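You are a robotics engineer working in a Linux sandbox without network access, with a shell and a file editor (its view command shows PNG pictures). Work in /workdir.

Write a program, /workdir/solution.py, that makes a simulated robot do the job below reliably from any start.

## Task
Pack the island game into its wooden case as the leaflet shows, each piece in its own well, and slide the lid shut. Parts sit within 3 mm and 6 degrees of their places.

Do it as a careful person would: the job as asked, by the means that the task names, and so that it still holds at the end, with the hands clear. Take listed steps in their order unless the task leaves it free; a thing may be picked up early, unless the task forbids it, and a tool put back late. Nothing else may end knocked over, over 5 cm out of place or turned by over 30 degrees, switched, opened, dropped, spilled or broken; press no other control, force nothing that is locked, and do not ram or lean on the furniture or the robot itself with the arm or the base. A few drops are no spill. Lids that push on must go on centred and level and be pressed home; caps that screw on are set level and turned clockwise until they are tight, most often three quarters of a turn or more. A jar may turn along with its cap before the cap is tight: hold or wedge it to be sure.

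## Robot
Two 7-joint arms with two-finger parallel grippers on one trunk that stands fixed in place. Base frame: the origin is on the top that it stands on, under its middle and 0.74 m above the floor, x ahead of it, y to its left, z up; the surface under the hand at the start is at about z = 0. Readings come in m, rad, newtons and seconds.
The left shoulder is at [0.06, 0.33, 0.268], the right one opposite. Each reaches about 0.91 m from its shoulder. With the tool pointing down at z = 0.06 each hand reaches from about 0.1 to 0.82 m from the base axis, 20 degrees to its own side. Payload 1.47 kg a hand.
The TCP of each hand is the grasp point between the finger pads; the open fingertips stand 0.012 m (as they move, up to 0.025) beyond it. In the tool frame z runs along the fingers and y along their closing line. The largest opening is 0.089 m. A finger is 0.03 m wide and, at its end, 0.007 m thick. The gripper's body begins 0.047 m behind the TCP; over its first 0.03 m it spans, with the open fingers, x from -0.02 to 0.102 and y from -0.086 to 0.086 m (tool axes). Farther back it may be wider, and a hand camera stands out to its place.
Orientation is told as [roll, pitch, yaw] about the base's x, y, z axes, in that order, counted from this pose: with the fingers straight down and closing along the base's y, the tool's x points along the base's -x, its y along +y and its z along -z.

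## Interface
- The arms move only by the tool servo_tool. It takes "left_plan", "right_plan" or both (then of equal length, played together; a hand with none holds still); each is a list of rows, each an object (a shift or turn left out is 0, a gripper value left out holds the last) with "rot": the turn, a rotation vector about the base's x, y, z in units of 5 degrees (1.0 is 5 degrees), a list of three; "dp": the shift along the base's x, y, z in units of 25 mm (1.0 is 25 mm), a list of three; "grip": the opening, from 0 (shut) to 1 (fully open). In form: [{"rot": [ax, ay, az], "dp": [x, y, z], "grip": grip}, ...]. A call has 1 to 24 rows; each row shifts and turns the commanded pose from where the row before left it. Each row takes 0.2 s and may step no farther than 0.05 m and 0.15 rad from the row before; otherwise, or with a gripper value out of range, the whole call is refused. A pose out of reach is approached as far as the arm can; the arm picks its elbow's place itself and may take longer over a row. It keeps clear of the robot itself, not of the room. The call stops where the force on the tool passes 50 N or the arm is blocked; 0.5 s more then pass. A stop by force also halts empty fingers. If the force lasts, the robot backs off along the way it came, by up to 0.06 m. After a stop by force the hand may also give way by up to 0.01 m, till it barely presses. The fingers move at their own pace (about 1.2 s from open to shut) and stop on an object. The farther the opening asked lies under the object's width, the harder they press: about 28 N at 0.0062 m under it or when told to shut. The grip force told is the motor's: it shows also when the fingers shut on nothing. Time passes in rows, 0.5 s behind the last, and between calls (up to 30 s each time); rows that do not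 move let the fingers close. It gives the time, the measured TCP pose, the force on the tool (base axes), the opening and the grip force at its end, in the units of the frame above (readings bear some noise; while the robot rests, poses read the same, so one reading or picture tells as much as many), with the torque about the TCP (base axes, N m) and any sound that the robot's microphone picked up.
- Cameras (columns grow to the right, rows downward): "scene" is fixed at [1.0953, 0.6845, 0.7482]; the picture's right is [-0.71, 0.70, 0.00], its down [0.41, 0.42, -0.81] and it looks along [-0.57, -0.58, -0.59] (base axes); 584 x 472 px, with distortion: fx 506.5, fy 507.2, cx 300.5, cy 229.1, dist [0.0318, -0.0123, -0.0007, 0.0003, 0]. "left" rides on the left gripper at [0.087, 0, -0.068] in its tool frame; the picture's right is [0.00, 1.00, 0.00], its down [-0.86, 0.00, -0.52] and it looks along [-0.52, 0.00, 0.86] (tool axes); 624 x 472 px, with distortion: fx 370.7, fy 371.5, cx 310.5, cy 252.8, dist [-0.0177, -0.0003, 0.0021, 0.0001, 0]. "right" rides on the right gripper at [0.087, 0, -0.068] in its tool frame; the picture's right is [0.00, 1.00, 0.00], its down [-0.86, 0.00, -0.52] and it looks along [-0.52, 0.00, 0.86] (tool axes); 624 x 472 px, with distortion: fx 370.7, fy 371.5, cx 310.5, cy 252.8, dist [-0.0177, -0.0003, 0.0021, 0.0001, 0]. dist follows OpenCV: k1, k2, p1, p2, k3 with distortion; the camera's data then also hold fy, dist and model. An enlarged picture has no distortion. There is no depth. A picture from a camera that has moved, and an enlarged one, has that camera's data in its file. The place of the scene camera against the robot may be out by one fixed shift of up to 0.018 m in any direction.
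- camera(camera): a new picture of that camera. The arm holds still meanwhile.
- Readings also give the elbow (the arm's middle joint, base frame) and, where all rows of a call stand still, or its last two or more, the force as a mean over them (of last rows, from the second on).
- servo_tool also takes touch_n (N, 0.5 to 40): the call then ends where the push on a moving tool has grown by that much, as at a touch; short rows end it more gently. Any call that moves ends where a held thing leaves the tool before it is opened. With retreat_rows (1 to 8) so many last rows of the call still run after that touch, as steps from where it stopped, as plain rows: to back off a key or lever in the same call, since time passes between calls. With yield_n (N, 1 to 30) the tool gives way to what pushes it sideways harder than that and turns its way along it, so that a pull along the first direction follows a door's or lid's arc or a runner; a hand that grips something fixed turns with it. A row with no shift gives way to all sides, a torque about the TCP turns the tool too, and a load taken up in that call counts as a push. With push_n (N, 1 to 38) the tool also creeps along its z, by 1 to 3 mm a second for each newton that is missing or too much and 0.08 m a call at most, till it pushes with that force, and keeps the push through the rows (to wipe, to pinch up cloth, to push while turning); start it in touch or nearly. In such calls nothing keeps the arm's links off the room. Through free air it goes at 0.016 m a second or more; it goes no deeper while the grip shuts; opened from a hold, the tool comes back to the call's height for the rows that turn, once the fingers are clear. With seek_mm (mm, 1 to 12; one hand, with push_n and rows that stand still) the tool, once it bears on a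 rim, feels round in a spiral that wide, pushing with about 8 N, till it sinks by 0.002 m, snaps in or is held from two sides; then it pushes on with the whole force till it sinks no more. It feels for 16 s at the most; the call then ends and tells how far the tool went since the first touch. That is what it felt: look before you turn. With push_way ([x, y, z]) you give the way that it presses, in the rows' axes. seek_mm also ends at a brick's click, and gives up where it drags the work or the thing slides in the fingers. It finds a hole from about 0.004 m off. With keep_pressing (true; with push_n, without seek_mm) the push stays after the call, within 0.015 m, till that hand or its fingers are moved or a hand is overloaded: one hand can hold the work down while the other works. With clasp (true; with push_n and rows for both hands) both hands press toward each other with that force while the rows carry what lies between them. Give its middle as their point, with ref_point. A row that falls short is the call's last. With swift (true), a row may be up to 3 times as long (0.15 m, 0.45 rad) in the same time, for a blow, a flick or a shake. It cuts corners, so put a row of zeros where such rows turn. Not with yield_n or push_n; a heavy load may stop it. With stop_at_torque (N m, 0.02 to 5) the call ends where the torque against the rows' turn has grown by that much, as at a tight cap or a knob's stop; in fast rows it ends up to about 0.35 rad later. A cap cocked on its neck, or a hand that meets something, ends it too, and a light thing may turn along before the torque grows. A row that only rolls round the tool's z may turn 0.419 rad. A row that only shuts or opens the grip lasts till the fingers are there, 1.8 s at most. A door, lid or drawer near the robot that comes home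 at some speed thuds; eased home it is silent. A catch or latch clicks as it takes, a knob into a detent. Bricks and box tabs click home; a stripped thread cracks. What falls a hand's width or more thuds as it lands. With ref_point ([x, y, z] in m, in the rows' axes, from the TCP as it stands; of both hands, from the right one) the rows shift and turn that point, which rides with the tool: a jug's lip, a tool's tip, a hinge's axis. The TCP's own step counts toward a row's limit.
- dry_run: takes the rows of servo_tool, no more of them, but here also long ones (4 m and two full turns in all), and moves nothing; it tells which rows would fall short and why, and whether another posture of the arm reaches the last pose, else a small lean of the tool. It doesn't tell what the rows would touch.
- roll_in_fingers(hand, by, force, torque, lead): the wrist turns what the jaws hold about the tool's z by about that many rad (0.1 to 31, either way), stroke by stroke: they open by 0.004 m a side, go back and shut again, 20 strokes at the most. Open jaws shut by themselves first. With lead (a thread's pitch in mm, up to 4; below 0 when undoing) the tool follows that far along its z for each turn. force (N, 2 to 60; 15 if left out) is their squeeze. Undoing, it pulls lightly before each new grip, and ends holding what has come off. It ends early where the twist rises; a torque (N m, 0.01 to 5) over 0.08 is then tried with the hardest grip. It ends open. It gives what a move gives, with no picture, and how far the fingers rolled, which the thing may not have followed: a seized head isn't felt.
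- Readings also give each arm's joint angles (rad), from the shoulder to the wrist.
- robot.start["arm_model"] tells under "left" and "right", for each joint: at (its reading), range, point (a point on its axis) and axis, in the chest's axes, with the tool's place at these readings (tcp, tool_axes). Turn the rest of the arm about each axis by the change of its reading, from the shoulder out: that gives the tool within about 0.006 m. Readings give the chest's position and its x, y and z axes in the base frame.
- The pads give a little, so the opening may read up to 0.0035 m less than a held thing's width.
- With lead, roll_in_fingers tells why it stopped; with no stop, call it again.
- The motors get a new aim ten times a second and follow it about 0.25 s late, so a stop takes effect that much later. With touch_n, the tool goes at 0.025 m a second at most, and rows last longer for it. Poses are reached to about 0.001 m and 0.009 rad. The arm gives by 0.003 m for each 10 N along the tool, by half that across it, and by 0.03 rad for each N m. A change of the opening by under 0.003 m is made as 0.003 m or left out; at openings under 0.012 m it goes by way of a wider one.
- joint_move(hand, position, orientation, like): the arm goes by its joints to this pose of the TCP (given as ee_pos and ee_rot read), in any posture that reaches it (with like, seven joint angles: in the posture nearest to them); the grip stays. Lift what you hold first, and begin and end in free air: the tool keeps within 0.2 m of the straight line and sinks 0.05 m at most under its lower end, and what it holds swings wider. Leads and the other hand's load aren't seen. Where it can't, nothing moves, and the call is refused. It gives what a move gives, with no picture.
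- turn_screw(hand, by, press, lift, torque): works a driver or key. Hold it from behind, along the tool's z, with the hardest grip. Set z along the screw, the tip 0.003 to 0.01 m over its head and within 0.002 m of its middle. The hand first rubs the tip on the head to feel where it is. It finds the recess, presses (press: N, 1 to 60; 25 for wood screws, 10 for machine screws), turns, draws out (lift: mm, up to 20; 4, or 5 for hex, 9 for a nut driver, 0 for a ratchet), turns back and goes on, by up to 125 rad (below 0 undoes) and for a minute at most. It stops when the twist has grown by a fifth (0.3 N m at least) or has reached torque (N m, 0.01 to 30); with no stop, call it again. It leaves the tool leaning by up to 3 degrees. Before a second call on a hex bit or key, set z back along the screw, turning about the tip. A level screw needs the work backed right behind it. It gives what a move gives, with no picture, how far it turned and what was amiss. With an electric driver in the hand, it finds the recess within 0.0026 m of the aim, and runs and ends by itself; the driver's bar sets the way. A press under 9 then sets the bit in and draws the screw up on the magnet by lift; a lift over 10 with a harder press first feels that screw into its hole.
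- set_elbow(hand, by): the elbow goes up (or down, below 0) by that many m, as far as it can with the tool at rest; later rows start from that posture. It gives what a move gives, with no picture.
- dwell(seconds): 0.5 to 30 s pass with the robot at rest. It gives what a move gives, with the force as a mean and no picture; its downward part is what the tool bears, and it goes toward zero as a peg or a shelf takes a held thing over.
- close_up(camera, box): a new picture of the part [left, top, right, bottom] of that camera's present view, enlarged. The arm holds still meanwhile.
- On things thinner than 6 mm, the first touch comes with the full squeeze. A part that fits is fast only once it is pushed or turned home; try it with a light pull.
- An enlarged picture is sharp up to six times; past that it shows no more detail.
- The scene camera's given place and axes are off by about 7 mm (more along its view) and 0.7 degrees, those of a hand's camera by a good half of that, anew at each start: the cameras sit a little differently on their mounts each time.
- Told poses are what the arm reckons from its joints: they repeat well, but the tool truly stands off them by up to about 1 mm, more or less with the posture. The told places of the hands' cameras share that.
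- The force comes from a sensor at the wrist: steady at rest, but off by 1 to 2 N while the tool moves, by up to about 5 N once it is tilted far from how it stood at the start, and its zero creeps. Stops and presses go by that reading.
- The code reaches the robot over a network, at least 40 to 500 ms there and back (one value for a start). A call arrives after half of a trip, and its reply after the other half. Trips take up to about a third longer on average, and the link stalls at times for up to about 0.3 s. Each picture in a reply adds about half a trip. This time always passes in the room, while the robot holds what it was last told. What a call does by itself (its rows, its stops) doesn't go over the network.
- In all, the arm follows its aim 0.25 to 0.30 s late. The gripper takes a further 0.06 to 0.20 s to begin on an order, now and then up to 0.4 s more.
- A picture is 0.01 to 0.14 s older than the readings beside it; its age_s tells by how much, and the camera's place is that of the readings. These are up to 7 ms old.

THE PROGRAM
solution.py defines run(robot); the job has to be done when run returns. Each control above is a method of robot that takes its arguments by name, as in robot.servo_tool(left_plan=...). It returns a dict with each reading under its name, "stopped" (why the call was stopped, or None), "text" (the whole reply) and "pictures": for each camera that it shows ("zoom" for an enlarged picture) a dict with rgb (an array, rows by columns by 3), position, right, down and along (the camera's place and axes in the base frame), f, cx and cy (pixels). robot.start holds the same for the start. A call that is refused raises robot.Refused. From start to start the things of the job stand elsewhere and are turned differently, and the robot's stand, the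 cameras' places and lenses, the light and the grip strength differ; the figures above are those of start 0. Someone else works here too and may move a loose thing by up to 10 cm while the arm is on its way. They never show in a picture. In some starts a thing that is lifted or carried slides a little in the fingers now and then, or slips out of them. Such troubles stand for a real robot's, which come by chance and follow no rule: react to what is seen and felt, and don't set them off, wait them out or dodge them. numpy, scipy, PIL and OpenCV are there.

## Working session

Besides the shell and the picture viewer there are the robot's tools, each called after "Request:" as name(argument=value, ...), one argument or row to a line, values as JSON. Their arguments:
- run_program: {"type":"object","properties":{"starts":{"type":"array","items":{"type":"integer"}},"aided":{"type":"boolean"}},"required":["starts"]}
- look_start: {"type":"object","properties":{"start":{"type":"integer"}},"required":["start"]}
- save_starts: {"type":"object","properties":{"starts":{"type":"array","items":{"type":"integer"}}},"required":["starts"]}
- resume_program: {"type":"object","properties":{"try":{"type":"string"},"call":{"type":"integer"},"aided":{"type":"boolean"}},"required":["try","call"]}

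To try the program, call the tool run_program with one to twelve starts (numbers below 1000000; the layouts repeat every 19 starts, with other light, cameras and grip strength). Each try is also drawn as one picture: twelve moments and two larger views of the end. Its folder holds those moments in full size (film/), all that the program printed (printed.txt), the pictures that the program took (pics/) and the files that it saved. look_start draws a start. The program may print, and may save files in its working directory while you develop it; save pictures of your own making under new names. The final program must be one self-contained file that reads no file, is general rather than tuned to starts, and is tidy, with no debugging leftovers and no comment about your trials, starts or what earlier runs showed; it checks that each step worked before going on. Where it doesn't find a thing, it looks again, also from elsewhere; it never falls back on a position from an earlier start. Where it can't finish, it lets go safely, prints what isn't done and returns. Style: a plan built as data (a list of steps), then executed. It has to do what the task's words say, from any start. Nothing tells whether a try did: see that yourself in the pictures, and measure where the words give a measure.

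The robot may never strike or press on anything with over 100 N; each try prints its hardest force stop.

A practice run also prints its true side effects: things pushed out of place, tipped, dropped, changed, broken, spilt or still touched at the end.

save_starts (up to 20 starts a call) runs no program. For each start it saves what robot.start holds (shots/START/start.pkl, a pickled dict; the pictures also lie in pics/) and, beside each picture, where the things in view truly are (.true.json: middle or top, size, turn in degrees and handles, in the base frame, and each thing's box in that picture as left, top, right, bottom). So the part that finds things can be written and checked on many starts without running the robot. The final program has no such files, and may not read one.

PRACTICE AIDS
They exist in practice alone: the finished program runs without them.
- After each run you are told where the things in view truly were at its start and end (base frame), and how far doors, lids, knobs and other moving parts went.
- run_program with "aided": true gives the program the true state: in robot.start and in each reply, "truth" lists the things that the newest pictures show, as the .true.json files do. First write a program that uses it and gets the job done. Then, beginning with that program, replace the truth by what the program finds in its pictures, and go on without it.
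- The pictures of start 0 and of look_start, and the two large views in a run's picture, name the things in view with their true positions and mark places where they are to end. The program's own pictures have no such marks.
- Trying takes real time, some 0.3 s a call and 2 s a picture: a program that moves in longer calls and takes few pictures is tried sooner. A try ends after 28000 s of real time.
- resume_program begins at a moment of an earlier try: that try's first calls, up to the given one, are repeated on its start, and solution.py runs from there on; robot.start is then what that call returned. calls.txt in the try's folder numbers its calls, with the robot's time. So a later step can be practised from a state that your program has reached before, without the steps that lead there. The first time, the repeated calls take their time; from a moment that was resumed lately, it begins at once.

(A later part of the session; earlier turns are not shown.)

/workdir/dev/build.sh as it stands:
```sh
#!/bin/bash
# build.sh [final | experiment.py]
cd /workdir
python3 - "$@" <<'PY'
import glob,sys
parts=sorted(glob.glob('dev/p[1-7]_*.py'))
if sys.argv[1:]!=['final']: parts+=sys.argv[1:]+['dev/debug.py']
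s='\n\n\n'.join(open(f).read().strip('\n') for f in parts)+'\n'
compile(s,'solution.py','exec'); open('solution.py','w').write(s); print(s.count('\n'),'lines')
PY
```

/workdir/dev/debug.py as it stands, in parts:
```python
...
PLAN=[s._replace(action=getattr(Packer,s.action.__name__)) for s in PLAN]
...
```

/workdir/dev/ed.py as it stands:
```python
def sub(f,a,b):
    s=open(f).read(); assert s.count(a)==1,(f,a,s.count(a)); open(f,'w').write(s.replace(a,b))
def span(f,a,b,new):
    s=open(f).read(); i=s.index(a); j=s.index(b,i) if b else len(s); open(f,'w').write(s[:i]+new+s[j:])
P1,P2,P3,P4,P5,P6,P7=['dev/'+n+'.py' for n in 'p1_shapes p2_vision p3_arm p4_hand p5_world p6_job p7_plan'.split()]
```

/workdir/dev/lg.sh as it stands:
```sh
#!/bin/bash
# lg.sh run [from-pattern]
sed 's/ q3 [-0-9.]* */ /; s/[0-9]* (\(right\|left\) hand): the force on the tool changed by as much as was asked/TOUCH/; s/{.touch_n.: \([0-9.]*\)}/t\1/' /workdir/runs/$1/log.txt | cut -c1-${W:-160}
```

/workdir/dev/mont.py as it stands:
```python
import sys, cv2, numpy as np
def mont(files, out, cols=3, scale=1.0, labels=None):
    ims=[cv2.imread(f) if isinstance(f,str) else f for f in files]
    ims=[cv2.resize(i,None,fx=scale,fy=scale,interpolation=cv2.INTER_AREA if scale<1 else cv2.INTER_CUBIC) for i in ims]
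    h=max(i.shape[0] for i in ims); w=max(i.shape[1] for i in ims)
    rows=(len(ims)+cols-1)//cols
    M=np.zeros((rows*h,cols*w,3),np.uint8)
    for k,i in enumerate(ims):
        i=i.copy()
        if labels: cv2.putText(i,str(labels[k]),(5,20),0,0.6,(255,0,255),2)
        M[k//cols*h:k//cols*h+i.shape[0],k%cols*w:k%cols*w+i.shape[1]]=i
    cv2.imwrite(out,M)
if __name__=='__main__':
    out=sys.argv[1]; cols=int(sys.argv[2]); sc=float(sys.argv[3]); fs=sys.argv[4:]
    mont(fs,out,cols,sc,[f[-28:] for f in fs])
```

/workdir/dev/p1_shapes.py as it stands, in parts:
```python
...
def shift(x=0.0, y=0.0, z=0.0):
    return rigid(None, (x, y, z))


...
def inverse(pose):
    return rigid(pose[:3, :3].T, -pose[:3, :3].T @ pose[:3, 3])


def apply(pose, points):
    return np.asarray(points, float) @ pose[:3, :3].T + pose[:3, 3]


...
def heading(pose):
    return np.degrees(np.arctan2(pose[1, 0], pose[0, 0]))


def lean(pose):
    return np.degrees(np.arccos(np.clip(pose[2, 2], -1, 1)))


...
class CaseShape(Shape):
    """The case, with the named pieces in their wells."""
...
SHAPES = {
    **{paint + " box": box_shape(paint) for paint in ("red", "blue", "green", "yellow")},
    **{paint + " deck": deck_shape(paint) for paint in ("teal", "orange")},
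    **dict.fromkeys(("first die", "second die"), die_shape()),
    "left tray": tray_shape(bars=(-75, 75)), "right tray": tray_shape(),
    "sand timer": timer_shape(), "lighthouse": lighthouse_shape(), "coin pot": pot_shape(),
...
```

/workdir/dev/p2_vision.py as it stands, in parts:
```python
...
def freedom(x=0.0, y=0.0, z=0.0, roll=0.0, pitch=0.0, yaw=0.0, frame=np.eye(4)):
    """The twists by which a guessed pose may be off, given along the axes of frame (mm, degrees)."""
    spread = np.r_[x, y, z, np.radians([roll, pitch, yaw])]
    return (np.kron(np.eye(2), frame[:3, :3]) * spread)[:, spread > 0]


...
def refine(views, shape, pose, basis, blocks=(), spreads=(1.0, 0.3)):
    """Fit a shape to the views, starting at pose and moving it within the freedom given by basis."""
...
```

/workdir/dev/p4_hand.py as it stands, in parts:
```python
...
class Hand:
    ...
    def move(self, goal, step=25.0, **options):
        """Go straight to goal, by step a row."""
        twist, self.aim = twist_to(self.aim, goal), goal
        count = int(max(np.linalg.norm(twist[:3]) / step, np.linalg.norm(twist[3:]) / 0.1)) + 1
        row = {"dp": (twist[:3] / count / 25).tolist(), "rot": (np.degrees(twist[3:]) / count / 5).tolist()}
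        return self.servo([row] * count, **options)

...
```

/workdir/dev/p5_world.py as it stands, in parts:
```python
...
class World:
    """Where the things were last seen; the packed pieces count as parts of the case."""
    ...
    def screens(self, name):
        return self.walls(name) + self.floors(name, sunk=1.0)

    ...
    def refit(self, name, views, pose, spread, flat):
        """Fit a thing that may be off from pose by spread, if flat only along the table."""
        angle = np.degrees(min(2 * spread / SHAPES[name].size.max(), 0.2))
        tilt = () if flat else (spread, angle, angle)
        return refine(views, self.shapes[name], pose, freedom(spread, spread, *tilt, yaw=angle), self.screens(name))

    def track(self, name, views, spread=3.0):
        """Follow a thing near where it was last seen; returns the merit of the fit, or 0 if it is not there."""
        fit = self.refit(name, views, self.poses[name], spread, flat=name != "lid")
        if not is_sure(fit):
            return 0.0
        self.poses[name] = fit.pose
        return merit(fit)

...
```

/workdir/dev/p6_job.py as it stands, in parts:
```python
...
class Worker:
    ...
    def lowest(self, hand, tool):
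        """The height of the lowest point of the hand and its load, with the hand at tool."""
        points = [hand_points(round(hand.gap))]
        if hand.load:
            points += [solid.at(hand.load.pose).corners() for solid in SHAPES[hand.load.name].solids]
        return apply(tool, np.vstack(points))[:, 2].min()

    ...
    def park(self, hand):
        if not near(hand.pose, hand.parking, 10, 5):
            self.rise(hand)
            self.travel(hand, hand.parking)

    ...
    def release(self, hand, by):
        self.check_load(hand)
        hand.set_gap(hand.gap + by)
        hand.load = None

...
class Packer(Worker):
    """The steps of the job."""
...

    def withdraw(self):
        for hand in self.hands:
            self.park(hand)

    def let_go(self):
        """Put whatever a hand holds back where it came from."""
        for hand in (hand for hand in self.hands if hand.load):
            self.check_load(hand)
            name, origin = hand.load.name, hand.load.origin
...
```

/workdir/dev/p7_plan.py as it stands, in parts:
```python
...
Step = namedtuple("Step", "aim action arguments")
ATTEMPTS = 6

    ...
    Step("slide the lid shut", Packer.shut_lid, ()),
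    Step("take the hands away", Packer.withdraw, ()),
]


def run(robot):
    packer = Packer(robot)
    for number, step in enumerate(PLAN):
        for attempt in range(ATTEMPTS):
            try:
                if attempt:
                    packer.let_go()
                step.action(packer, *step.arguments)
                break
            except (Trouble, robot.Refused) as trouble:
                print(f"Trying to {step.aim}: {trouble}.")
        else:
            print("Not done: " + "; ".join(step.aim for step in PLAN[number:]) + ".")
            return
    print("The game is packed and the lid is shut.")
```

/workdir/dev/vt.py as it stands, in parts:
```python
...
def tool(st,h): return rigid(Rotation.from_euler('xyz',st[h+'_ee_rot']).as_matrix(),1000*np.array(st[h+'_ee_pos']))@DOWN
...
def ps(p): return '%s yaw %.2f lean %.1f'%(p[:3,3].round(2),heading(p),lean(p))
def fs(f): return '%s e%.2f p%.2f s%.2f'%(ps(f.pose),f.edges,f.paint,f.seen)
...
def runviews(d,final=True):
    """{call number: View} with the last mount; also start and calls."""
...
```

```bash
cd /workdir && python3 - <<'E'
exec(open('dev/ed.py').read())
sub(P7,"ATTEMPTS = 6","ATTEMPTS = 8")
span(P7,"""    Step("take the hands away", Packer.withdraw, ()),""",None,'''    Step("take the hands away", Packer.withdraw, ()),
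]
GIVING_UP = [
    Step("put back what is held", Packer.let_go, ()),
    Step("take the hands away", Packer.withdraw, ()),
]


def carry_out(robot, packer, step):
    """Do one step, starting it afresh whenever it goes wrong; tells whether it is done."""
    for attempt in range(ATTEMPTS):
        try:
            if attempt:
                packer.let_go()
            step.action(packer, *step.arguments)
            return True
        except (Trouble, robot.Refused) as trouble:
            print(f"Trying to {step.aim}: {trouble}.")
    return False


def run(robot):
    packer = Packer(robot)
    for number, step in enumerate(PLAN):
        if not carry_out(robot, packer, step):
            for last_step in GIVING_UP:
                carry_out(robot, packer, last_step)
            print("Not done: " + "; ".join(left.aim for left in PLAN[number:]) + ".")
            return
    print("The game is packed and the lid is shut.")
''')
sub(P6,'''    def withdraw(self):
        for hand in self.hands:
            self.park(hand)
''','''    def withdraw(self):
        """Park both hands; what one still holds is first lowered onto whatever lies under it."""
        for hand in self.hands:
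            if hand.load:
                hand.move(shift(z=-self.lowest(hand, hand.pose) - 2) @ hand.pose, step=4, touch_n=3)
                self.release(hand, 10)
            self.park(hand)
''')
E
dev/build.sh
```

```text
2019 lines
```

Request:
run_program(
  starts=[6,13,14,15],
)

```text
start 6: the program ran to its end; ended at 675 s after 358 calls; force stops 0; side effects: none; picture: runs/014_start6/film.png
truly, at the start (base frame, m): game case middle [0.524, 0.038, 0.032], turned 16.0 degrees; player box middle [0.43, -0.235, 0.023], turned 90.0 degrees; player box middle [0.43, -0.365, 0.023], turned 90.0 degrees; player box middle [0.43, -0.17, 0.023], turned 90.0 degrees; player box middle [0.43, -0.3, 0.023], turned 90.0 degrees; card deck middle [0.515, -0.21, 0.027], turned 90.0 degrees; card deck middle [0.515, -0.325, 0.027], turned 90.0 degrees; sand timer middle [0.6, -0.332, 0.017], turned -180.0 degrees; game die middle [0.6, -0.235, 0.015], turned 90.0 degrees; game die middle [0.62, 0.372, 0.015], turned 86.0 degrees; coin pot middle [0.615, 0.292, 0.022], turned 86.0 degrees; lighthouse pawn middle [0.6, -0.17, 0.026], turned 90.0 degrees; sliding lid middle [0.44, 0.456, 0.028], turned 72.0 degrees; island game tray middle [0.515, -0.265, 0.008], turned 90.0 degrees; island game leaflet middle [0.227, -0.019, 0.133], turned 90.0 degrees; island game tray middle [0.52, 0.378, 0.009], turned 86.0 degrees
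truly, at the end (base frame, m): game case middle [0.479, 0.012, 0.032], turned 90.0 degrees; sliding lid middle [0.48, 0.016, 0.064], turned 90.0 degrees; island game tray middle [0.52, 0.378, 0.009], turned 86.0 degrees; green shorts middle [0.286, -0.562, 0.036], its own corners (two of the hem, then the upper outer ends) [[0.246, -0.61, 0.005], [0.356, -0.59, 0.005], [0.373, -0.613, 0.03], [0.243, -0.653, 0.009]], the middle of its top edge [0.371, -0.57, 0.049], 19% lying open; island game tray middle [0.515, -0.265, 0.008], turned 90.0 degrees; clothes basket middle [0.295, -0.56, 0.043], turned 90.0 degrees
The game is packed and the lid is shut. cpu 114

start 13: the program ran to its end; ended at 645 s after 398 calls; force stops 0; side effects: none; picture: runs/014_start13/film.png
truly, at the start (base frame, m): game case middle [0.541, 0.098, 0.032], turned 6.0 degrees; player box middle [0.43, -0.185, 0.023], turned 90.0 degrees; player box middle [0.43, -0.315, 0.023], turned 90.0 degrees; player box middle [0.43, -0.12, 0.023], turned 90.0 degrees; player box middle [0.43, -0.25, 0.023], turned 90.0 degrees; card deck middle [0.515, -0.16, 0.027], turned 90.0 degrees; card deck middle [0.515, -0.275, 0.027], turned 90.0 degrees; sand timer middle [0.6, -0.283, 0.017], turned -180.0 degrees; game die middle [0.6, -0.185, 0.015], turned 90.0 degrees; game die middle [0.631, 0.365, 0.015], turned 89.0 degrees; coin pot middle [0.629, 0.285, 0.022], turned 89.0 degrees; lighthouse pawn middle [0.6, -0.12, 0.026], turned 90.0 degrees; sliding lid middle [0.489, 0.369, 0.028], turned 89.0 degrees; island game leaflet middle [0.2, 0.011, 0.133], turned 101.0 degrees; island game tray middle [0.515, -0.215, 0.008], turned 90.0 degrees; island game tray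 middle [0.531, 0.367, 0.009], turned 89.0 degrees
truly, at the end (base frame, m): game case middle [0.478, 0.051, 0.032], turned 90.0 degrees; sliding lid middle [0.478, 0.055, 0.064], turned 90.0 degrees; island game tray middle [0.531, 0.367, 0.009], turned 89.0 degrees; green shorts middle [0.286, -0.512, 0.036], its own corners (two of the hem, then the upper outer ends) [[0.246, -0.56, 0.005], [0.356, -0.541, 0.005], [0.373, -0.563, 0.03], [0.243, -0.603, 0.009]], the middle of its top edge [0.371, -0.52, 0.049], 19% lying open; clothes basket middle [0.295, -0.51, 0.043], turned 90.0 degrees; island game tray middle [0.515, -0.215, 0.008], turned 90.0 degrees
Trying to slide the lid shut: the lid is not shut.
The game is packed and the lid is shut. cpu 108

start 14: the program ran to its end; ended at 648 s after 344 calls; force stops 0; side effects: none; picture: runs/014_start14/film.png
truly, at the start (base frame, m): game case middle [0.495, 0.03, 0.032], turned -79.0 degrees; player box middle [0.39, -0.237, 0.023], turned 88.0 degrees; player box middle [0.386, -0.367, 0.023], turned 88.0 degrees; player box middle [0.392, -0.172, 0.023], turned 88.0 degrees; player box middle [0.388, -0.302, 0.023], turned 88.0 degrees; card deck middle [0.476, -0.214, 0.027], turned 88.0 degrees; card deck middle [0.472, -0.329, 0.027], turned 88.0 degrees; sand timer middle [0.557, -0.339, 0.017], turned 178.0 degrees; game die middle [0.56, -0.242, 0.015], turned 88.0 degrees; game die middle [0.58, 0.374, 0.015], turned 96.0 degrees; coin pot middle [0.589, 0.294, 0.022], turned 96.0 degrees; lighthouse pawn middle [0.562, -0.177, 0.026], turned 88.0 degrees; sliding lid middle [0.438, 0.358, 0.028], turned 96.0 degrees; island game tray middle [0.48, 0.363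, 0.009], turned 96.0 degrees; island game tray middle [0.474, -0.269, 0.008], turned 88.0 degrees; island game leaflet middle [0.192, 0.01, 0.133], turned 94.0 degrees
truly, at the end (base frame, m): game case middle [0.479, 0.005, 0.032], turned 91.0 degrees; sliding lid middle [0.479, 0.009, 0.064], turned 90.0 degrees; island game tray middle [0.48, 0.363, 0.009], turned 96.0 degrees; island game tray middle [0.474, -0.269, 0.008], turned 88.0 degrees; clothes basket middle [0.245, -0.56, 0.043], turned 90.0 degrees; green shorts middle [0.236, -0.562, 0.036], its own corners (two of the hem, then the upper outer ends) [[0.196, -0.61, 0.005], [0.306, -0.591, 0.005], [0.323, -0.613, 0.03], [0.193, -0.653, 0.009]], the middle of its top edge [0.321, -0.57, 0.049], 19% lying open
The game is packed and the lid is shut. cpu 128

start 15: the program ran to its end; ended at 605 s after 341 calls; force stops 0; side effects: none; picture: runs/014_start15/film.png
truly, at the start (base frame, m): game case middle [0.548, 0.044, 0.032], turned -142.0 degrees; player box middle [0.414, -0.233, 0.023], turned 90.0 degrees; player box middle [0.414, -0.363, 0.023], turned 90.0 degrees; player box middle [0.414, -0.168, 0.023], turned 90.0 degrees; player box middle [0.414, -0.298, 0.023], turned 90.0 degrees; card deck middle [0.499, -0.208, 0.027], turned 90.0 degrees; card deck middle [0.499, -0.323, 0.027], turned 90.0 degrees; sand timer middle [0.584, -0.33, 0.017], turned -180.0 degrees; game die middle [0.584, -0.233, 0.015], turned 90.0 degrees; game die middle [0.608, 0.384, 0.015], turned 94.0 degrees; coin pot middle [0.614, 0.304, 0.022], turned 94.0 degrees; lighthouse pawn middle [0.584, -0.168, 0.026], turned 90.0 degrees; sliding lid middle [0.463, 0.401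, 0.028], turned 106.0 degrees; island game leaflet middle [0.199, 0.019, 0.133], turned 95.0 degrees; island game tray middle [0.499, -0.263, 0.008], turned 90.0 degrees; island game tray middle [0.509, 0.377, 0.009], turned 94.0 degrees
truly, at the end (base frame, m): game case middle [0.48, 0.014, 0.032], turned 90.0 degrees; sliding lid middle [0.479, 0.017, 0.064], turned 90.0 degrees; island game tray middle [0.509, 0.377, 0.009], turned 94.0 degrees; green shorts middle [0.286, -0.562, 0.036], its own corners (two of the hem, then the upper outer ends) [[0.246, -0.61, 0.005], [0.356, -0.59, 0.005], [0.373, -0.613, 0.03], [0.243, -0.653, 0.009]], the middle of its top edge [0.371, -0.57, 0.049], 19% lying open; island game tray middle [0.499, -0.263, 0.008], turned 90.0 degrees; clothes basket middle [0.295, -0.56, 0.043], turned 90.0 degrees
The game is packed and the lid is shut. cpu 100
```

```bash
cd /workdir && cp solution.py dev/good_014.py; n=$(grep -n "> feed_lid" runs/014_start13/log.txt | head -1 | cut -d: -f1); dev/lg.sh 014_start13 | tail -n +$n | grep -v "follow\|refit case\| r j \|< steer" | head -120
```

```text
> feed_lid 
 lid_shortfall  => inf
 > arrange_case 
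 > examine lid
  > inspect lid (489.2 368.7 16.5 y88.5 l0.0)
   #301 t506 l j (488.9 305.7 192.5 y89.9 l0.7) F -0.3 0.6 0.0 T -0.1 -0.06 0.0 g88.4/0 
   #303 t511 l j (489.1 431.7 191.8 y-89.8 l0.8) F -0.5 0.7 0.0 T -0.11 -0.08 0.01 g88.4/0 
   #305 t513 l j (552.8 368.5 191.9 y-179.9 l0.9) F -0.5 0.9 0.3 T -0.13 -0.09 0.01 g88.4/0 
   > locate lid [V302 V304 V306] (489.2 368.7 16.5 y88.5 l0.0)
    detect lid V302 [(0.0 0.0 0.0 y0.0 l0.0)] => [(488.7 368.7 17.0 y88.6 l0.0) e0.98 p0.93 s1.00 m0.96 (456.2 339.6 17.0 y-91.5 l0.0) e0.39 p0.56 s1.00 m0.45 (
    detect lid V304 [(0.0 0.0 0.0 y0.0 l0.0)] => [(488.7 368.8 17.0 y88.5 l0.0) e0.97 p0.90 s1.00 m0.94 (456.6 355.7 17.0 y-91.5 l0.0) e0.41 p0.63 s1.00 m0.49 (
    detect lid V306 [(0.0 0.0 0.0 y0.0 l0.0)] => [(489.2 369.0 17.0 y88.6 l0.0) e0.94 p0.91 s1.00 m0.93 (456.9 355.9 17.0 y-91.5 l0.0) e0.43 p0.64 s0.97 m0.50 (
    refit lid [V302 V304 V306] (489.2 368.7 16.5 y88.5 l0.0) 12.00 False => (488.8 368.8 16.6 y88.6 l0.1) e0.97 p0.91 s1.00 m0.95
    refit lid [V302 V304 V306] (488.7 368.7 17.0 y88.6 l0.0) 12.00 False => (488.8 368.8 16.6 y88.6 l0.1) e0.97 p0.91 s1.00 m0.95
    refit lid [V302 V304 V306] (456.2 339.6 17.0 y-91.5 l0.0) 12.00 False => (456.6 355.7 16.5 y-91.5 l0.2) e0.41 p0.63 s1.00 m0.48
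    refit lid [V302 V304 V306] (488.7 368.8 17.0 y88.5 l0.0) 12.00 False => (488.8 368.8 16.6 y88.6 l0.1) e0.97 p0.91 s1.00 m0.95
    refit lid [V302 V304 V306] (456.6 355.7 17.0 y-91.5 l0.0) 12.00 False => (456.6 355.7 16.5 y-91.5 l0.2) e0.41 p0.63 s1.00 m0.49
    refit lid [V302 V304 V306] (489.2 369.0 17.0 y88.6 l0.0) 12.00 False => (488.8 368.8 16.6 y88.6 l0.1) e0.97 p0.91 s1.00 m0.95
    refit lid [V302 V304 V306] (456.9 355.9 17.0 y-91.5 l0.0) 12.00 False => (456.6 355.7 16.5 y-91.5 l0.2) e0.41 p0.63 s1.00 m0.48
    refit lid [V302 V304 V306] (488.8 368.8 16.6 y88.6 l0.1) 2.00 False => (488.8 368.8 16.6 y88.6 l0.1) e0.97 p0.91 s1.00 m0.95
   < locate True
  < inspect True
 > carry lid [[(108.5 0.0 31.0 y90.0 l0.0) 14 36]] [left] (479.6 311.0 56.0 y89.9 l0.0) [72 110 150]
  > take left lid [(108.5 0.0 31.0 y90.0 l0.0) 14 36]
   #307 t520 l j (491.6 477.4 99.9 y178.6 l0.3) F -0.5 0.7 0.3 T -0.12 -0.09 0.01 g88.4/0 
   #308 t522 l s (491.6 477.3 100.6 y178.5 l0.2) F -0.5 0.6 0.1 T -0.09 -0.08 0.01 g35.5/0 
    refit lid [V309] (488.8 368.8 16.6 y88.6 l0.1) 3.00 => (489.0 369.4 17.0 y88.5 l0.1) e0.96 p0.94 s0.65 m0.95
   #310 t523 l s (492.4 477.7 104.2 y178.5 l0.2) F -0.5 0.7 0.2 T -0.11 -0.09 0.01 g35.5/0 
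   #311 t526 l s (491.4 477.7 67.3 y178.5 l0.3) F -0.5 0.6 0.0 T -0.09 -0.08 0.01 g35.2/0 t5 
   #312 t527 l s (491.9 477.8 47.5 y178.5 l0.2) F -0.5 0.8 0.2 T -0.11 -0.09 0.01 g35.2/0 t4 
   refit lid [V313] (489.0 369.4 17.0 y88.5 l0.1) 1.50 => (489.1 369.5 16.9 y88.6 l0.2) e0.97 p0.91 s0.44 m0.95
   #314 t529 l s (491.9 477.7 47.8 y178.5 l0.2) F -0.7 0.8 0.3 T -0.15 -0.14 -0.03 g13.9/28 
  > bring left (479.6 311.0 56.0 y89.9 l0.0) [72 110 150]
   #315 t531 l s (491.6 478.2 103.6 y178.5 l0.2) F -0.5 0.7 -1.0 T -0.01 -0.09 0.01 g13.9/28 
   #316 t532 l j (486.6 448.3 103.0 y178.5 l0.2) F -0.7 0.7 -1.3 T -0.01 -0.1 0.0 g13.9/28 
   #317 t533 l j (482.3 419.0 103.1 y178.5 l0.0) F -0.5 1.1 -1.2 T -0.06 -0.08 0.0 g13.9/28 
   #318 t534 l j (480.0 419.1 103.4 y179.6 l0.2) F -0.4 0.9 -0.9 T -0.03 -0.08 0.01 g13.9/28 
 < carry left
 > measure_load left V319
  refine [V319] (479.0 310.7 71.8 y89.6 l0.2) => (478.8 310.7 71.8 y89.6 l0.2) e0.94 p0.90 s0.41 m0.93
  refine [V319] (479.0 310.7 71.8 y89.6 l0.2) => (478.8 310.7 71.8 y89.6 l0.2) e0.94 p0.90 s0.41 m0.93
 > sight_lid 110
  refit lid [V321] (478.5 310.6 71.6 y89.5 l0.2) 3.00 => (475.6 309.7 69.8 y89.7 l0.2) e0.81 p0.86 s1.00 m0.83
  lid_shortfall  => inf
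 < sight_lid inf
 > steer_lid 240.00 2.50
  #322 t540 l s (481.2 413.3 88.3 y-180.0 l0.3) F -0.5 0.7 -1.0 T 0.0 -0.09 0.01 g13.9/28 t2.5 
 > sight_lid 110
  refit lid [V323] (477.9 304.1 54.7 y90.2 l0.1) 3.00 => (477.8 304.3 54.5 y90.1 l0.2) e0.83 p0.86 s1.00 m0.84
  lid_shortfall  => 240.44
 < sight_lid 240.44
 > steer_lid 235 2.50
  #324 t542 l s (481.5 408.3 88.8 y-180.0 l0.3) F -0.4 0.8 -0.9 T -0.02 -0.07 0.01 g13.9/28 t2.5 
 > steer_lid 220 2.50
  #325 t543 l s (481.3 392.9 88.9 y179.9 l0.3) F -0.5 0.8 -1.1 T -0.02 -0.08 0.0 g13.9/28 t2.5 
 > steer_lid 210 0.60
  #326 t544 l s (480.9 382.8 86.8 y-180.0 l0.3) F -0.5 0.8 -1.0 T -0.03 -0.09 0.0 g13.9/27 t2.5 
 > steer_lid 170.00 0.60
  #327 t546 l s (481.3 343.1 86.8 y179.9 l0.3) F -0.7 0.7 -1.2 T 0.03 -0.04 -0.04 g13.9/28 t2.5 
 > sight_lid 110
  refit lid [V328] (477.6 234.1 53.0 y90.0 l0.1) 3.00 => (478.0 233.6 53.2 y89.9 l0.3) e0.83 p0.88 s0.94 m0.85
  lid_shortfall  => 169.53
 < sight_lid 169.53
> shut_lid 
 > sight_lid -20
  refit lid [V330] (478.0 233.9 53.3 y89.9 l0.3) 3.00 => (477.4 234.7 53.0 y90.0 l0.3) e0.81 p0.87 s0.94 m0.83
  lid_shortfall  => 170.41
 < sight_lid 170.41
 > steer_lid 120.41
  #331 t552 l s (480.6 306.6 86.8 y-179.9 l0.3) F -0.5 0.5 -1.2 T 0.03 -0.08 0.01 g13.9/28 t2.5 TOUCH
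 > sight_lid -20
  refit lid [V332] (477.0 197.8 53.2 y90.1 l0.1) 3.00 => (477.0 198.2 52.7 y90.1 l0.4) e0.84 p0.87 s0.90 m0.85
  lid_shortfall  => 134.32
 < sight_lid 134.32
 > steer_lid 84.32
  #333 t554 l s (481.2 305.3 86.7 y-180.0 l0.3) F -0.2 0.8 -1.1 T -0.01 -0.05 0.01 g13.9/28 t2.5 TOUCH
 > sight_lid -20
  refit lid [V334] (477.5 196.9 52.6 y90.1 l0.4) 3.00 => (477.3 196.6 52.7 y90.1 l0.4) e0.84 p0.86 s0.90 m0.85
  lid_shortfall  => 134.10
 < sight_lid 134.10
 > steer_lid 84.10
  #335 t555 l s (480.6 301.7 87.2 y-180.0 l0.4) F -0.6 0.6 -2.6 T -0.03 -0.18 0.03 g13.9/28 t2.5 TOUCH
 > sight_lid -20
  refit lid [V336] (476.7 193.1 52.9 y90.1 l0.5) 3.00 => (477.2 193.1 52.9 y90.1 l0.5) e0.83 p0.87 s0.90 m0.85
  lid_shortfall  => 131.63
 < sight_lid 131.63
 > steer_lid 81.63
  #337 t557 l s (481.0 294.9 86.7 y-179.9 l0.5) F -0.4 0.6 -1.2 T 0.01 -0.07 0.0 g13.9/27 t2.5 TOUCH
 > sight_lid -20
  refit lid [V338] (477.6 186.3 52.4 y90.2 l0.5) 3.00 => (477.3 186.4 52.8 y90.1 l0.4) e0.83 p0.86 s0.89 m0.84
  lid_shortfall  => 128.59
 < sight_lid 128.59
 > steer_lid 78.59
  #339 t560 l s (480.6 282.7 86.9 y179.4 l0.6) F -0.9 -0.4 -2.1 T 0.02 0.11 -0.05 g13.9/28 t2.5 TOUCH
 > sight_lid -20
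  refit lid [V341] (476.2 175.0 54.1 y89.6 l0.2) 3.00 => (476.5 174.6 52.9 y89.7 l0.4) e0.85 p0.87 s0.88 m0.85
  lid_shortfall  => 117.03
 < sight_lid 117.03
 > steer_lid 67.03
  #342 t563 l s (480.9 282.8 86.9 y179.6 l0.5) F -0.2 0.4 -2.1 T 0.07 -0.02 0.05 g13.9/28 t2.5 TOUCH
 > sight_lid -20
  refit lid [V343] (476.5 173.7 52.8 y89.7 l0.5) 3.00 => (476.8 173.9 52.8 y89.7 l0.4) e0.85 p0.87 s0.88 m0.86
  lid_shortfall  => 118.14
 < sight_lid 118.14
 > steer_lid 68.14
  #344 t564 l s (480.5 282.3 87.0 y179.6 l0.6) F -0.5 0.0 -2.1 T 0.02 0.2 0.07 g13.9/28 t2.5 TOUCH
 > sight_lid -20
  refit lid [V345] (476.6 173.3 53.1 y89.8 l0.3) 3.00 => (476.4 173.4 52.9 y89.7 l0.4) e0.85 p0.86 s0.88 m0.86
  lid_shortfall  => 117.91
 < sight_lid 117.91
 > steer_lid 67.91
  #346 t567 l s (480.6 272.6 87.0 y179.7 l0.8) F -0.6 1.1 -1.9 T -0.04 0.01 0.0 g13.9/28 t2.5 TOUCH
 > sight_lid -20
  refit lid [V347] (476.5 163.7 53.0 y89.7 l0.4) 3.00 => (476.6 163.5 52.7 y89.8 l0.3) e0.86 p0.87 s0.87 m0.86
  lid_shortfall  => 106.18
 < sight_lid 106.18
 > steer_lid 56.18
  #348 t568 l s (480.7 272.1 86.7 y179.7 l0.8) F -0.6 0.7 -1.8 T -0.01 -0.12 0.01 g13.9/28 t2.5 TOUCH
 > sight_lid -20
  refit lid [V349] (476.7 163.0 52.4 y89.8 l0.3) 3.00 => (476.4 162.8 52.8 y89.8 l0.3) e0.84 p0.87 s0.87 m0.85
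```

```bash
cd /workdir && n=$(grep -n "#348 " runs/014_start13/log.txt | head -1 | cut -d: -f1); dev/lg.sh 014_start13 | tail -n +$n | grep "l s \|refit case\|< sight\|Trying\|> take\|> feed\|> shut" | head -70; for s in 6 14 15; do echo == $s;  n=$(grep -n "> feed_lid" runs/014_start$s/log.txt | head -1 | cut -d: -f1); dev/lg.sh 014_start$s | tail -n +$n | grep " t2.5\|< sight\|^ lid_short"; done
```

```text
  #348 t568 l s (480.7 272.1 86.7 y179.7 l0.8) F -0.6 0.7 -1.8 T -0.01 -0.12 0.01 g13.9/28 t2.5 TOUCH
   refit case [V349] (476.4 53.8 0.0 y89.8 l0.0) 3.00 => (476.3 53.6 0.0 y89.8 l0.0) e0.87 p0.75 s0.79 m0.83
 < sight_lid 105.76
  #350 t570 l s (481.4 268.6 86.8 y179.7 l0.9) F 0.0 0.8 -1.4 T 0.05 0.0 0.05 g13.9/28 t2.5 TOUCH
   refit case [V351] (476.3 53.6 0.0 y89.8 l0.0) 3.00 => (476.2 53.0 0.0 y89.9 l0.0) e0.86 p0.73 s0.79 m0.81
 < sight_lid 103.02
  #352 t572 l s (481.6 268.7 86.6 y179.6 l0.9) F -0.3 0.7 -1.1 T 0.02 -0.06 0.02 g13.9/27 t2.5 TOUCH
   refit case [V353] (476.2 53.0 0.0 y89.9 l0.0) 3.00 => (476.5 52.4 0.0 y89.8 l0.0) e0.87 p0.73 s0.78 m0.82
 < sight_lid 103.59
  #354 t574 l s (479.9 259.5 86.7 y179.7 l0.8) F -0.2 0.2 -3.2 T 0.21 -0.19 0.11 g13.9/27 t2.5 TOUCH
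  #355 t575 l s (481.0 259.2 87.1 y179.7 l0.8) F -0.4 0.4 0.0 T -0.07 -0.07 0.01 g23.1/0 
 #356 t576 l s (481.7 259.2 102.1 y179.7 l0.7) F -0.4 0.6 0.3 T -0.08 -0.07 0.01 g23.1/0 
 #359 t584 l s (476.2 -34.7 203.5 y89.9 l3.9) F -0.5 0.6 -0.2 T -0.09 -0.08 0.01 g88.7/0 
 refit case [V360 V362] (476.5 52.4 0.0 y89.8 l0.0) 7.00 => (478.5 52.8 0.0 y89.6 l0.0) e0.86 p0.81 s0.76 m0.84
Trying to slide the lid shut: the lid is not shut.
> shut_lid 
 > feed_lid 
    refit case [V371] (478.5 52.8 0.0 y89.6 l0.0) 3.00 => (477.5 51.9 0.0 y89.8 l0.0) e0.73 p0.71 s0.58 m0.73
  > take left lid [(108.5 0.0 31.0 y90.0 l0.0) 14 36]
   #374 t610 l s (480.2 258.8 103.4 y179.7 l0.0) F -0.4 0.6 -0.1 T -0.1 -0.07 0.01 g35.5/0 
   #376 t612 l s (481.3 258.7 104.6 y179.7 l0.0) F -0.6 0.6 0.0 T -0.11 -0.11 0.0 g35.5/0 
   #377 t612 l s (480.5 260.0 103.3 y179.7 l0.0) F -0.4 0.5 -0.1 T -0.09 -0.08 0.0 g35.5/0 t5 
   #378 t614 l s (480.8 259.1 83.2 y179.7 l0.0) F -0.4 0.8 0.2 T -0.11 -0.07 0.01 g35.5/0 t4 
   #380 t616 l s (480.6 259.1 83.2 y179.7 l0.0) F -0.2 0.7 0.3 T -0.11 -0.07 0.05 g13.9/29 
   #381 t617 l s (478.2 259.2 84.4 y179.9 l0.3) F 1.7 1.4 0.0 T -0.04 -0.14 0.15 g13.9/28 t2.5 
   refit case [V383] (477.5 51.9 0.0 y89.8 l0.0) 3.00 => (475.7 52.0 0.0 y90.0 l0.0) e0.87 p0.73 s0.78 m0.82
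 < sight_lid 94.66
  #384 t624 l s (479.0 208.2 84.9 y179.8 l0.3) F -0.6 0.5 -0.5 T 0.01 -0.08 0.0 g13.9/28 t2.5 
   refit case [V385] (475.7 52.0 0.0 y90.0 l0.0) 3.00 => (475.3 52.1 0.0 y90.1 l0.0) e0.95 p0.70 s0.67 m0.87
 < sight_lid 43.92
  #386 t627 l s (479.0 167.7 83.9 y179.8 l0.2) F -0.7 0.9 0.0 T -0.04 -0.04 0.02 g13.9/28 t2.5 
   refit case [V387] (475.3 52.1 0.0 y90.1 l0.0) 3.00 => (475.4 52.1 0.0 y90.0 l0.0) e0.95 p0.99 s0.58 m0.97
 < sight_lid 3.05
  #388 t628 l s (478.9 164.5 83.7 y179.9 l0.3) F -0.3 1.0 -0.1 T -0.15 -0.04 0.04 g13.9/28 t2.5 TOUCH
   refit case [V389] (475.4 52.1 0.0 y90.0 l0.0) 3.00 => (475.6 51.8 0.0 y90.0 l0.0) e0.93 p1.00 s0.59 m0.95
 < sight_lid -0.21
  #390 t630 l s (478.9 164.5 84.7 y179.9 l0.2) F -0.3 1.0 -0.1 T -0.15 -0.05 0.0 g24.5/0 
 #391 t631 l s (478.7 164.2 101.8 y179.9 l0.2) F -0.5 0.6 0.2 T -0.09 -0.09 0.0 g24.5/0 
 #394 t639 l s (475.4 -35.9 204.0 y89.9 l4.0) F -0.4 0.6 0.2 T -0.1 -0.06 0.0 g88.7/0 
 refit case [V395 V397] (475.6 51.8 0.0 y90.0 l0.0) 7.00 => (478.2 51.8 0.0 y89.8 l0.0) e0.93 p0.99 s0.54 m0.95
== 6
 lid_shortfall  => inf
 < sight_lid inf
  #329 t628 l s (476.8 365.3 87.3 y-179.7 l0.7) F 0.0 -0.2 -1.3 T 0.13 0.0 0.0 g14.0/28 t2.5 
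 < sight_lid 239.57
  #331 t630 l s (476.8 360.6 86.4 y-179.6 l0.2) F 0.1 -0.4 -1.4 T 0.17 0.02 0.0 g14.0/28 t2.5 
  #332 t632 l s (477.1 345.8 86.9 y-179.7 l0.2) F 0.0 -0.3 -1.4 T 0.15 0.02 0.0 g14.0/28 t2.5 
  #333 t633 l s (476.4 335.8 85.5 y-179.6 l0.2) F 0.1 -0.1 -1.4 T 0.16 -0.03 0.04 g14.0/28 t2.5 
  #334 t636 l s (476.7 295.3 85.6 y-179.6 l0.3) F 0.5 0.1 -1.5 T 0.16 0.0 0.02 g14.0/28 t2.5 
 < sight_lid 168.87
 < sight_lid 169.98
  #338 t642 l s (478.0 245.2 85.4 y-179.7 l0.2) F 0.2 -0.3 -1.7 T 0.22 -0.02 0.02 g14.0/28 t2.5 
 < sight_lid 119.69
  #340 t646 l s (478.1 194.7 84.8 y-179.6 l0.2) F 0.0 -0.2 -1.3 T 0.16 -0.01 0.0 g14.0/28 t2.5 
 < sight_lid 68.79
  #342 t650 l s (477.4 143.8 84.9 y-179.6 l0.4) F 0.2 -0.2 -1.7 T 0.17 0.06 0.0 g14.0/27 t2.5 
 < sight_lid 17.58
  #344 t652 l s (477.7 129.4 84.2 y-179.7 l0.6) F 0.3 0.0 -1.1 T 0.04 0.07 -0.01 g14.0/28 t2.5 
 < sight_lid 2.95
  #346 t655 l s (477.6 125.9 84.3 y-179.6 l0.6) F 0.1 0.0 -1.3 T 0.12 0.02 -0.01 g14.0/28 t2.5 TOUCH
 < sight_lid 1.03
  #348 t657 l s (478.3 125.2 84.7 y-179.6 l0.6) F 0.1 0.1 -1.2 T 0.1 0.03 -0.01 g14.0/28 t2.5 TOUCH
 < sight_lid -0.09
 lid_shortfall  => 0.34
== 14
 lid_shortfall  => inf
 < sight_lid inf
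  #317 t602 l s (477.8 358.3 87.2 y-179.8 l0.3) F 0.0 0.0 -1.8 T 0.11 -0.01 0.01 g14.1/28 t2.5 
 < sight_lid 239.77
  #319 t605 l s (478.1 353.4 88.0 y-179.8 l0.2) F 0.2 0.0 -1.6 T 0.1 0.01 0.0 g14.1/28 t2.5 
  #320 t606 l s (477.7 338.3 87.2 y-179.7 l0.2) F 0.3 0.0 -1.7 T 0.13 -0.05 0.08 g14.1/28 t2.5 
  #321 t608 l s (477.2 328.5 85.8 y-179.7 l0.2) F 0.6 0.2 -1.8 T 0.14 -0.04 0.1 g14.1/28 t2.5 
  #322 t610 l s (477.9 288.4 85.2 y-179.8 l0.2) F -0.1 0.1 -1.7 T 0.1 -0.04 0.02 g14.1/28 t2.5 
 < sight_lid 169.46
 < sight_lid 170.28
  #326 t617 l s (477.5 238.4 85.5 y-179.7 l0.3) F 0.4 0.1 -1.7 T 0.13 -0.06 0.08 g14.1/28 t2.5 
 < sight_lid 120.59
  #328 t621 l s (477.8 188.0 85.4 y-179.6 l0.6) F 0.5 0.2 -2.1 T 0.13 -0.1 0.06 g14.1/28 t2.5 
 < sight_lid 69.78
  #330 t624 l s (477.3 153.1 85.5 y-179.6 l0.5) F 0.5 -1.0 -3.8 T 0.19 -0.22 0.17 g14.1/28 t2.5 TOUCH
 < sight_lid 35.54
  #332 t627 l s (478.2 122.0 85.4 y-179.7 l0.9) F 0.2 0.0 -1.8 T 0.1 0.02 -0.01 g14.1/28 t2.5 
 < sight_lid 4.34
  #334 t629 l s (478.3 118.0 85.0 y-179.6 l0.9) F 0.0 0.3 -1.8 T 0.14 -0.02 0.03 g14.1/28 t2.5 TOUCH
 < sight_lid 0.01
 lid_shortfall  => 0.35
== 15
 lid_shortfall  => inf
 < sight_lid inf
  #314 t564 l s (479.7 366.7 86.1 y-179.7 l0.2) F -0.6 0.5 -0.9 T 0.03 -0.1 -0.01 g13.9/25 t2.5 
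 < sight_lid 239.89
  #316 t566 l s (479.2 361.9 85.9 y-179.7 l0.2) F -0.4 0.5 -1.4 T 0.03 -0.06 -0.01 g13.9/25 t2.5 
  #317 t567 l s (479.4 347.1 85.9 y-179.7 l0.2) F -0.7 0.2 -1.3 T 0.07 -0.08 0.0 g13.9/24 t2.5 
  #318 t568 l s (479.2 337.1 83.7 y-179.7 l0.2) F -0.5 0.7 -1.8 T -0.01 -0.08 -0.02 g13.9/25 t2.5 
  #319 t571 l s (479.6 297.1 83.9 y-179.7 l0.2) F -0.3 0.9 -1.2 T -0.03 -0.05 0.0 g13.9/25 t2.5 
 < sight_lid 170.08
 < sight_lid 171.47
  #323 t577 l s (479.6 248.2 84.0 y-179.7 l0.2) F -0.7 0.5 -1.5 T 0.02 -0.1 0.0 g13.9/26 t2.5 
 < sight_lid 122.43
  #325 t581 l s (479.6 198.7 83.9 y-179.7 l0.2) F -0.3 0.2 -1.4 T 0.07 -0.04 -0.01 g13.9/24 t2.5 
 < sight_lid 72.85
  #327 t584 l s (479.2 150.3 84.1 y-179.7 l0.2) F 0.2 1.0 -1.4 T -0.02 -0.09 0.0 g13.9/25 t2.5 
 < sight_lid 23.83
  #329 t586 l s (479.2 132.2 83.7 y-179.8 l0.6) F -0.5 0.5 -0.6 T 0.07 -0.01 -0.01 g13.9/25 t2.5 
 < sight_lid 5.96
  #331 t588 l s (479.5 126.5 83.6 y-179.7 l0.6) F -0.8 1.1 0.0 T 0.04 0.03 -0.03 g13.9/25 t2.5 
 < sight_lid 0.64
 lid_shortfall  => 0.11
```

```bash
cd /workdir && cat > dev/t31.py <<'E'
from vt import *
import re
for d in sorted(glob.glob('runs/014_*')):
    V,start,calls=runviews(d); W=World(); print(d)
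    for n,v in V.items():
        L=v.snap['hands']['left'][2]
        if not(L and L[0]=='lid'): continue
        W.poses=dict(v.snap['poses']); W.packed=v.snap['packed']; W.shapes['case']=CaseShape(W.packed)
        if v.h=='left':
            hold=L[1]; f=refine([v],SHAPES['lid'],v.tool@hold,freedom(3,.3,4,0,8,frame=v.tool),W.screens('lid')); print(' left',fs(f),ps(v.tool@hold)); hold=inverse(v.tool)@f.pose; continue
        kin=tool(v.st,'left')@hold; W.poses['lid']=kin
        W.track('case',[v]); c=W.poses['case']
        a=W.refit('lid',[v],kin,3.,True); b=W.refit('lid',[v],kin,3.,False); c6=W.refit('case',[v],c,3.,False).pose
        nose=lambda c,l: apply(inverse(c)@l,(-115.5,0,0)).round(1)
        print(' ',n,'kin',nose(c,kin),'flat',nose(c,a.pose),'%.1f e%.2f'%(heading(inverse(c)@a.pose),a.edges),'free',nose(c,b.pose),'%.1f e%.2f'%(heading(inverse(c)@b.pose),b.edges),'rel6',nose(c6,b.pose),'%.1f'%lean(inverse(c6)@b.pose))
E
python3 dev/t31.py
```

```text
runs/014_start13
 left [478.83 310.65  71.77] yaw 89.62 lean 0.2 e0.94 p0.90 s0.41 [479.02 310.73  71.84] yaw 89.62 lean 0.2
  321 kin [134.6  -0.3  71.2] flat [130.1   1.9  71.2] -0.3 e0.77 free [133.8   2.2  69.8] -0.3 e0.81 rel6 [133.1   2.   71.4] 0.4
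  323 kin [129.1  -3.6  55.9] flat [125.   -1.1  55.9] 0.3 e0.81 free [128.4  -0.8  54.2] 0.1 e0.83 rel6 [127.7  -1.   56.2] 0.8
  328 kin [58.6 -3.2 54.4] flat [55.  -0.9 54.4] -0.0 e0.80 free [55.8 -0.5 51.8] -0.2 e0.83 rel6 [55.3 -0.5 52.8] 1.2
  330 kin [58.7 -3.6 54.5] flat [55.1 -0.9 54.5] 0.1 e0.81 free [58.4 -0.5 52.5] -0.0 e0.81 rel6 [58.3 -0.6 53.6] 0.6
  332 kin [22.2 -3.5 55. ] flat [18.5 -1.2 55. ] 0.4 e0.81 free [22.2 -0.4 52.1] 0.2 e0.84 rel6 [22.1 -0.5 53.2] 0.7
  334 kin [22.3 -3.6 54.9] flat [18.3 -1.3 54.9] 0.5 e0.81 free [22.  -0.5 52. ] 0.3 e0.84 rel6 [21.9 -0.6 53. ] 0.8
  336 kin [19.8 -2.9 55. ] flat [15.8 -1.1 55. ] 0.6 e0.81 free [19.5 -0.3 52. ] 0.3 e0.83 rel6 [19.5 -0.3 53. ] 0.9
  338 kin [16.6 -3.9 54.5] flat [13.4 -1.4 54.5] 0.4 e0.81 free [16.5 -0.8 52.2] 0.2 e0.83 rel6 [16.3 -0.8 53.2] 0.7
  341 kin [ 5.4 -2.5 56.8] flat [-0.1 -1.2 56.8] 0.1 e0.78 free [ 4.9  0.2 52.1] -0.4 e0.85 rel6 [ 4.8  0.2 53.1] 0.7
  343 kin [ 6.4 -2.2 56.7] flat [ 1.2 -1.3 56.7] 0.3 e0.80 free [ 6.  -0.1 52.1] -0.1 e0.85 rel6 [ 5.9 -0.1 53. ] 0.7
  345 kin [ 6.  -2.  57.3] flat [ 0.6 -0.9 57.3] 0.3 e0.79 free [ 5.8  0.6 52.2] -0.2 e0.85 rel6 [ 5.7  0.6 53.1] 0.7
  347 kin [-5.5 -2.3 57.5] flat [-11.4  -1.6  57.5] 0.7 e0.76 free [-6.   0.  52.2] 0.1 e0.86 rel6 [-6.   0.1 53.1] 0.7
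  349 kin [-5.8 -2.4 57.2] flat [-11.3  -1.3  57.2] 0.6 e0.76 free [-6.4  0.2 52.4] 0.0 e0.84 rel6 [-6.5  0.2 53.3] 0.6
  351 kin [-8.7 -3.2 57.7] flat [-14.6  -2.3  57.7] 0.5 e0.76 free [-9.1 -0.6 52.3] -0.1 e0.86 rel6 [-9.2 -0.6 53.2] 0.6
  353 kin [-8.1 -2.9 57.5] flat [-13.8  -2.1  57.5] 0.6 e0.75 free [-8.6 -0.5 52.4] -0.0 e0.86 rel6 [-8.7 -0.4 53.3] 0.5
  383 kin [-16.9  -1.4  52.5] flat [-17.9   0.5  52.5] 0.1 e0.84 free [-17.3   0.5  52.4] 0.1 e0.85 rel6 [-17.4   0.5  53. ] 0.3
  385 kin [-67.8  -2.3  52.5] flat [-68.   -0.3  52.5] -0.2 e0.85 free [-68.1  -0.4  52.9] -0.2 e0.85 rel6 [-68.2  -0.3  53.4] 0.4
  387 kin [-108.3   -2.3   51.7] flat [-108.4   -0.2   51.7] -0.1 e0.94 free [-108.9   -0.4   52.8] -0.1 e0.94 rel6 [-109.2   -0.1   53.3] 0.2
  389 kin [-111.2   -2.5   51.3] flat [-111.3   -0.3   51.3] 0.0 e0.93 free [-112.2   -0.5   52.9] 0.1 e0.92 rel6 [-112.4   -0.3   53.4] 0.3
runs/014_start14
 left [478.65 255.15  72.  ] yaw 90.21 lean 0.2 e0.94 p0.91 s0.45 [478.59 255.43  72.54] yaw 90.21 lean 0.3
  316 kin [133.    0.5  71.7] flat [132.    0.7  71.7] -0.0 e0.88 free [132.7   0.7  71. ] -0.0 e0.89 rel6 [132.4   0.7  71.7] 0.2
  318 kin [127.5   0.6  56.6] flat [126.2   0.4  56.6] -0.0 e0.91 free [127.8   0.5  55.3] -0.1 e0.90 rel6 [127.5   0.5  55.9] 0.2
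  323 kin [57.7  0.6 54.6] flat [56.9  0.5 54.6] -0.0 e0.83 free [57.4  0.6 53.6] -0.0 e0.84 rel6 [57.3  0.6 53.7] 0.3
  325 kin [58.6  1.1 54.7] flat [56.8  0.6 54.7] 0.0 e0.85 free [58.2  0.8 53.5] -0.0 e0.85 rel6 [57.9  0.7 53.8] 0.1
  327 kin [ 8.3  1.  54.5] flat [ 7.3  0.6 54.5] 0.0 e0.83 free [ 8.6  0.7 53.3] -0.0 e0.83 rel6 [ 8.3  0.8 53.7] 0.1
  329 kin [-42.2   0.8  55.5] flat [-44.    0.1  55.5] 0.2 e0.85 free [-42.3   0.7  53.2] -0.0 e0.85 rel6 [-42.2   0.7  53.3] 0.4
  331 kin [-76.5   1.3  55.1] flat [-77.7   0.3  55.1] -0.0 e0.89 free [-76.5   0.6  53. ] -0.1 e0.90 rel6 [-76.5   0.7  53.2] 0.5
  333 kin [-107.3    1.1   57.1] flat [-109.2    0.1   57.1] -0.1 e0.94 free [-107.7    0.6   54.3] -0.3 e0.96 rel6 [-107.8    0.7   54.7] 0.2
  335 kin [-112.     0.6   56.7] flat [-113.1   -0.1   56.7] 0.0 e0.94 free [-112.     0.4   54.3] -0.2 e0.95 rel6 [-112.2    0.6   54.5] 0.4
runs/014_start15
 left [479.3  263.63  72.09] yaw 90.32 lean 0.1 e0.94 p0.91 s0.41 [479.96 263.5   71.95] yaw 90.32 lean 0.1
  313 kin [134.1  -0.9  72. ] flat [134.1   0.3  72. ] 0.2 e0.81 free [133.3   0.1  72.5] 0.3 e0.81 rel6 [133.2   0.3  72.7] 0.2
  315 kin [128.7  -1.4  55.8] flat [128.5  -0.7  55.8] 0.2 e0.85 free [127.9  -0.8  56. ] 0.2 e0.86 rel6 [127.8  -0.7  56.4] 0.3
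  320 kin [59.  -1.2 53.6] flat [58.6  0.  53.6] 0.2 e0.81 free [58.1 -0.1 53.8] 0.2 e0.81 rel6 [58.1  0.  53.8] 0.2
  322 kin [59.3 -0.8 53.6] flat [59.9  0.2 53.6] 0.2 e0.78 free [59.6  0.2 53.6] 0.2 e0.78 rel6 [59.4  0.1 53.6] 0.2
  324 kin [10.3 -1.2 53.7] flat [10.5  0.1 53.7] 0.2 e0.81 free [10.4  0.  53.3] 0.2 e0.81 rel6 [10.2  0.1 53.6] 0.1
  326 kin [-39.1  -1.3  53.6] flat [-39.3  -0.1  53.6] 0.1 e0.85 free [-39.2  -0.1  53. ] 0.1 e0.85 rel6 [-39.2   0.1  53.3] 0.2
  328 kin [-87.6  -0.9  53.8] flat [-88.    0.2  53.8] 0.1 e0.86 free [-88.2   0.2  53.4] 0.1 e0.91 rel6 [-88.2   0.3  53.6] 0.3
  330 kin [-105.5   -0.5   54.3] flat [-106.2    0.5   54.3] -0.0 e0.88 free [-106.     0.5   53.1] -0.0 e0.95 rel6 [-106.2    0.6   53.5] 0.1
  332 kin [-111.    -1.2   54.2] flat [-111.7    0.4   54.2] 0.0 e0.90 free [-111.4    0.4   52.8] -0.0 e0.92 rel6 [-111.9    0.2   53.1] 1.0
runs/014_start6
 left [478.13 263.42  71.53] yaw 90.49 lean 0.6 e0.95 p0.91 s0.36 [478.5  263.13  72.14] yaw 90.49 lean 0.3
  328 kin [134.9  -0.5  72.1] flat [133.   -0.5  72.1] 0.3 e0.85 free [133.7  -0.5  71.2] 0.2 e0.85 rel6 [133.2  -0.4  72.3] 0.6
  330 kin [128.6   0.3  56.4] flat [127.2  -0.6  56.4] 0.1 e0.87 free [127.6  -0.5  55.7] 0.0 e0.87 rel6 [127.2  -0.4  56.7] 0.5
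  335 kin [58.4  0.2 54.5] flat [56.3  0.2 54.5] 0.2 e0.85 free [56.9  0.3 53.4] 0.1 e0.84 rel6 [56.7  0.4 54.1] 0.2
  337 kin [58.9  0.4 54.3] flat [57.2  0.5 54.3] 0.2 e0.85 free [58.1  0.6 53.2] 0.2 e0.84 rel6 [57.6  0.6 53.9] 0.4
  339 kin [ 8.6 -0.5 54.2] flat [ 6.4 -0.8 54.2] 0.3 e0.86 free [ 7.7 -0.5 52.8] 0.2 e0.85 rel6 [ 7.5 -0.5 53.3] 0.5
  341 kin [-41.9  -0.9  53.9] flat [-44.2  -0.6  53.9] 0.2 e0.86 free [-43.2  -0.3  52.4] 0.1 e0.85 rel6 [-43.3  -0.3  52.9] 0.4
  343 kin [-92.9   0.   54.4] flat [-94.8   0.3  54.4] 0.1 e0.91 free [-94.4   0.5  53.3] 0.0 e0.94 rel6 [-94.8   0.5  54. ] 0.4
  345 kin [-108.1    0.    54.2] flat [-109.5   -0.1   54.2] 0.1 e0.94 free [-109.     0.    52.9] 0.1 e0.94 rel6 [-108.8   -0.2   53.8] 1.2
  347 kin [-110.    -0.    54.3] flat [-111.4    0.2   54.3] 0.0 e0.94 free [-111.     0.4   53. ] -0.0 e0.94 rel6 [-111.5    0.2   53.8] 0.7
  349 kin [-111.    -0.8   54.7] flat [-112.8   -0.5   54.7] 0.1 e0.94 free [-112.1   -0.2   53.2] -0.0 e0.94 rel6 [-111.9   -0.2   54. ] 0.6
```

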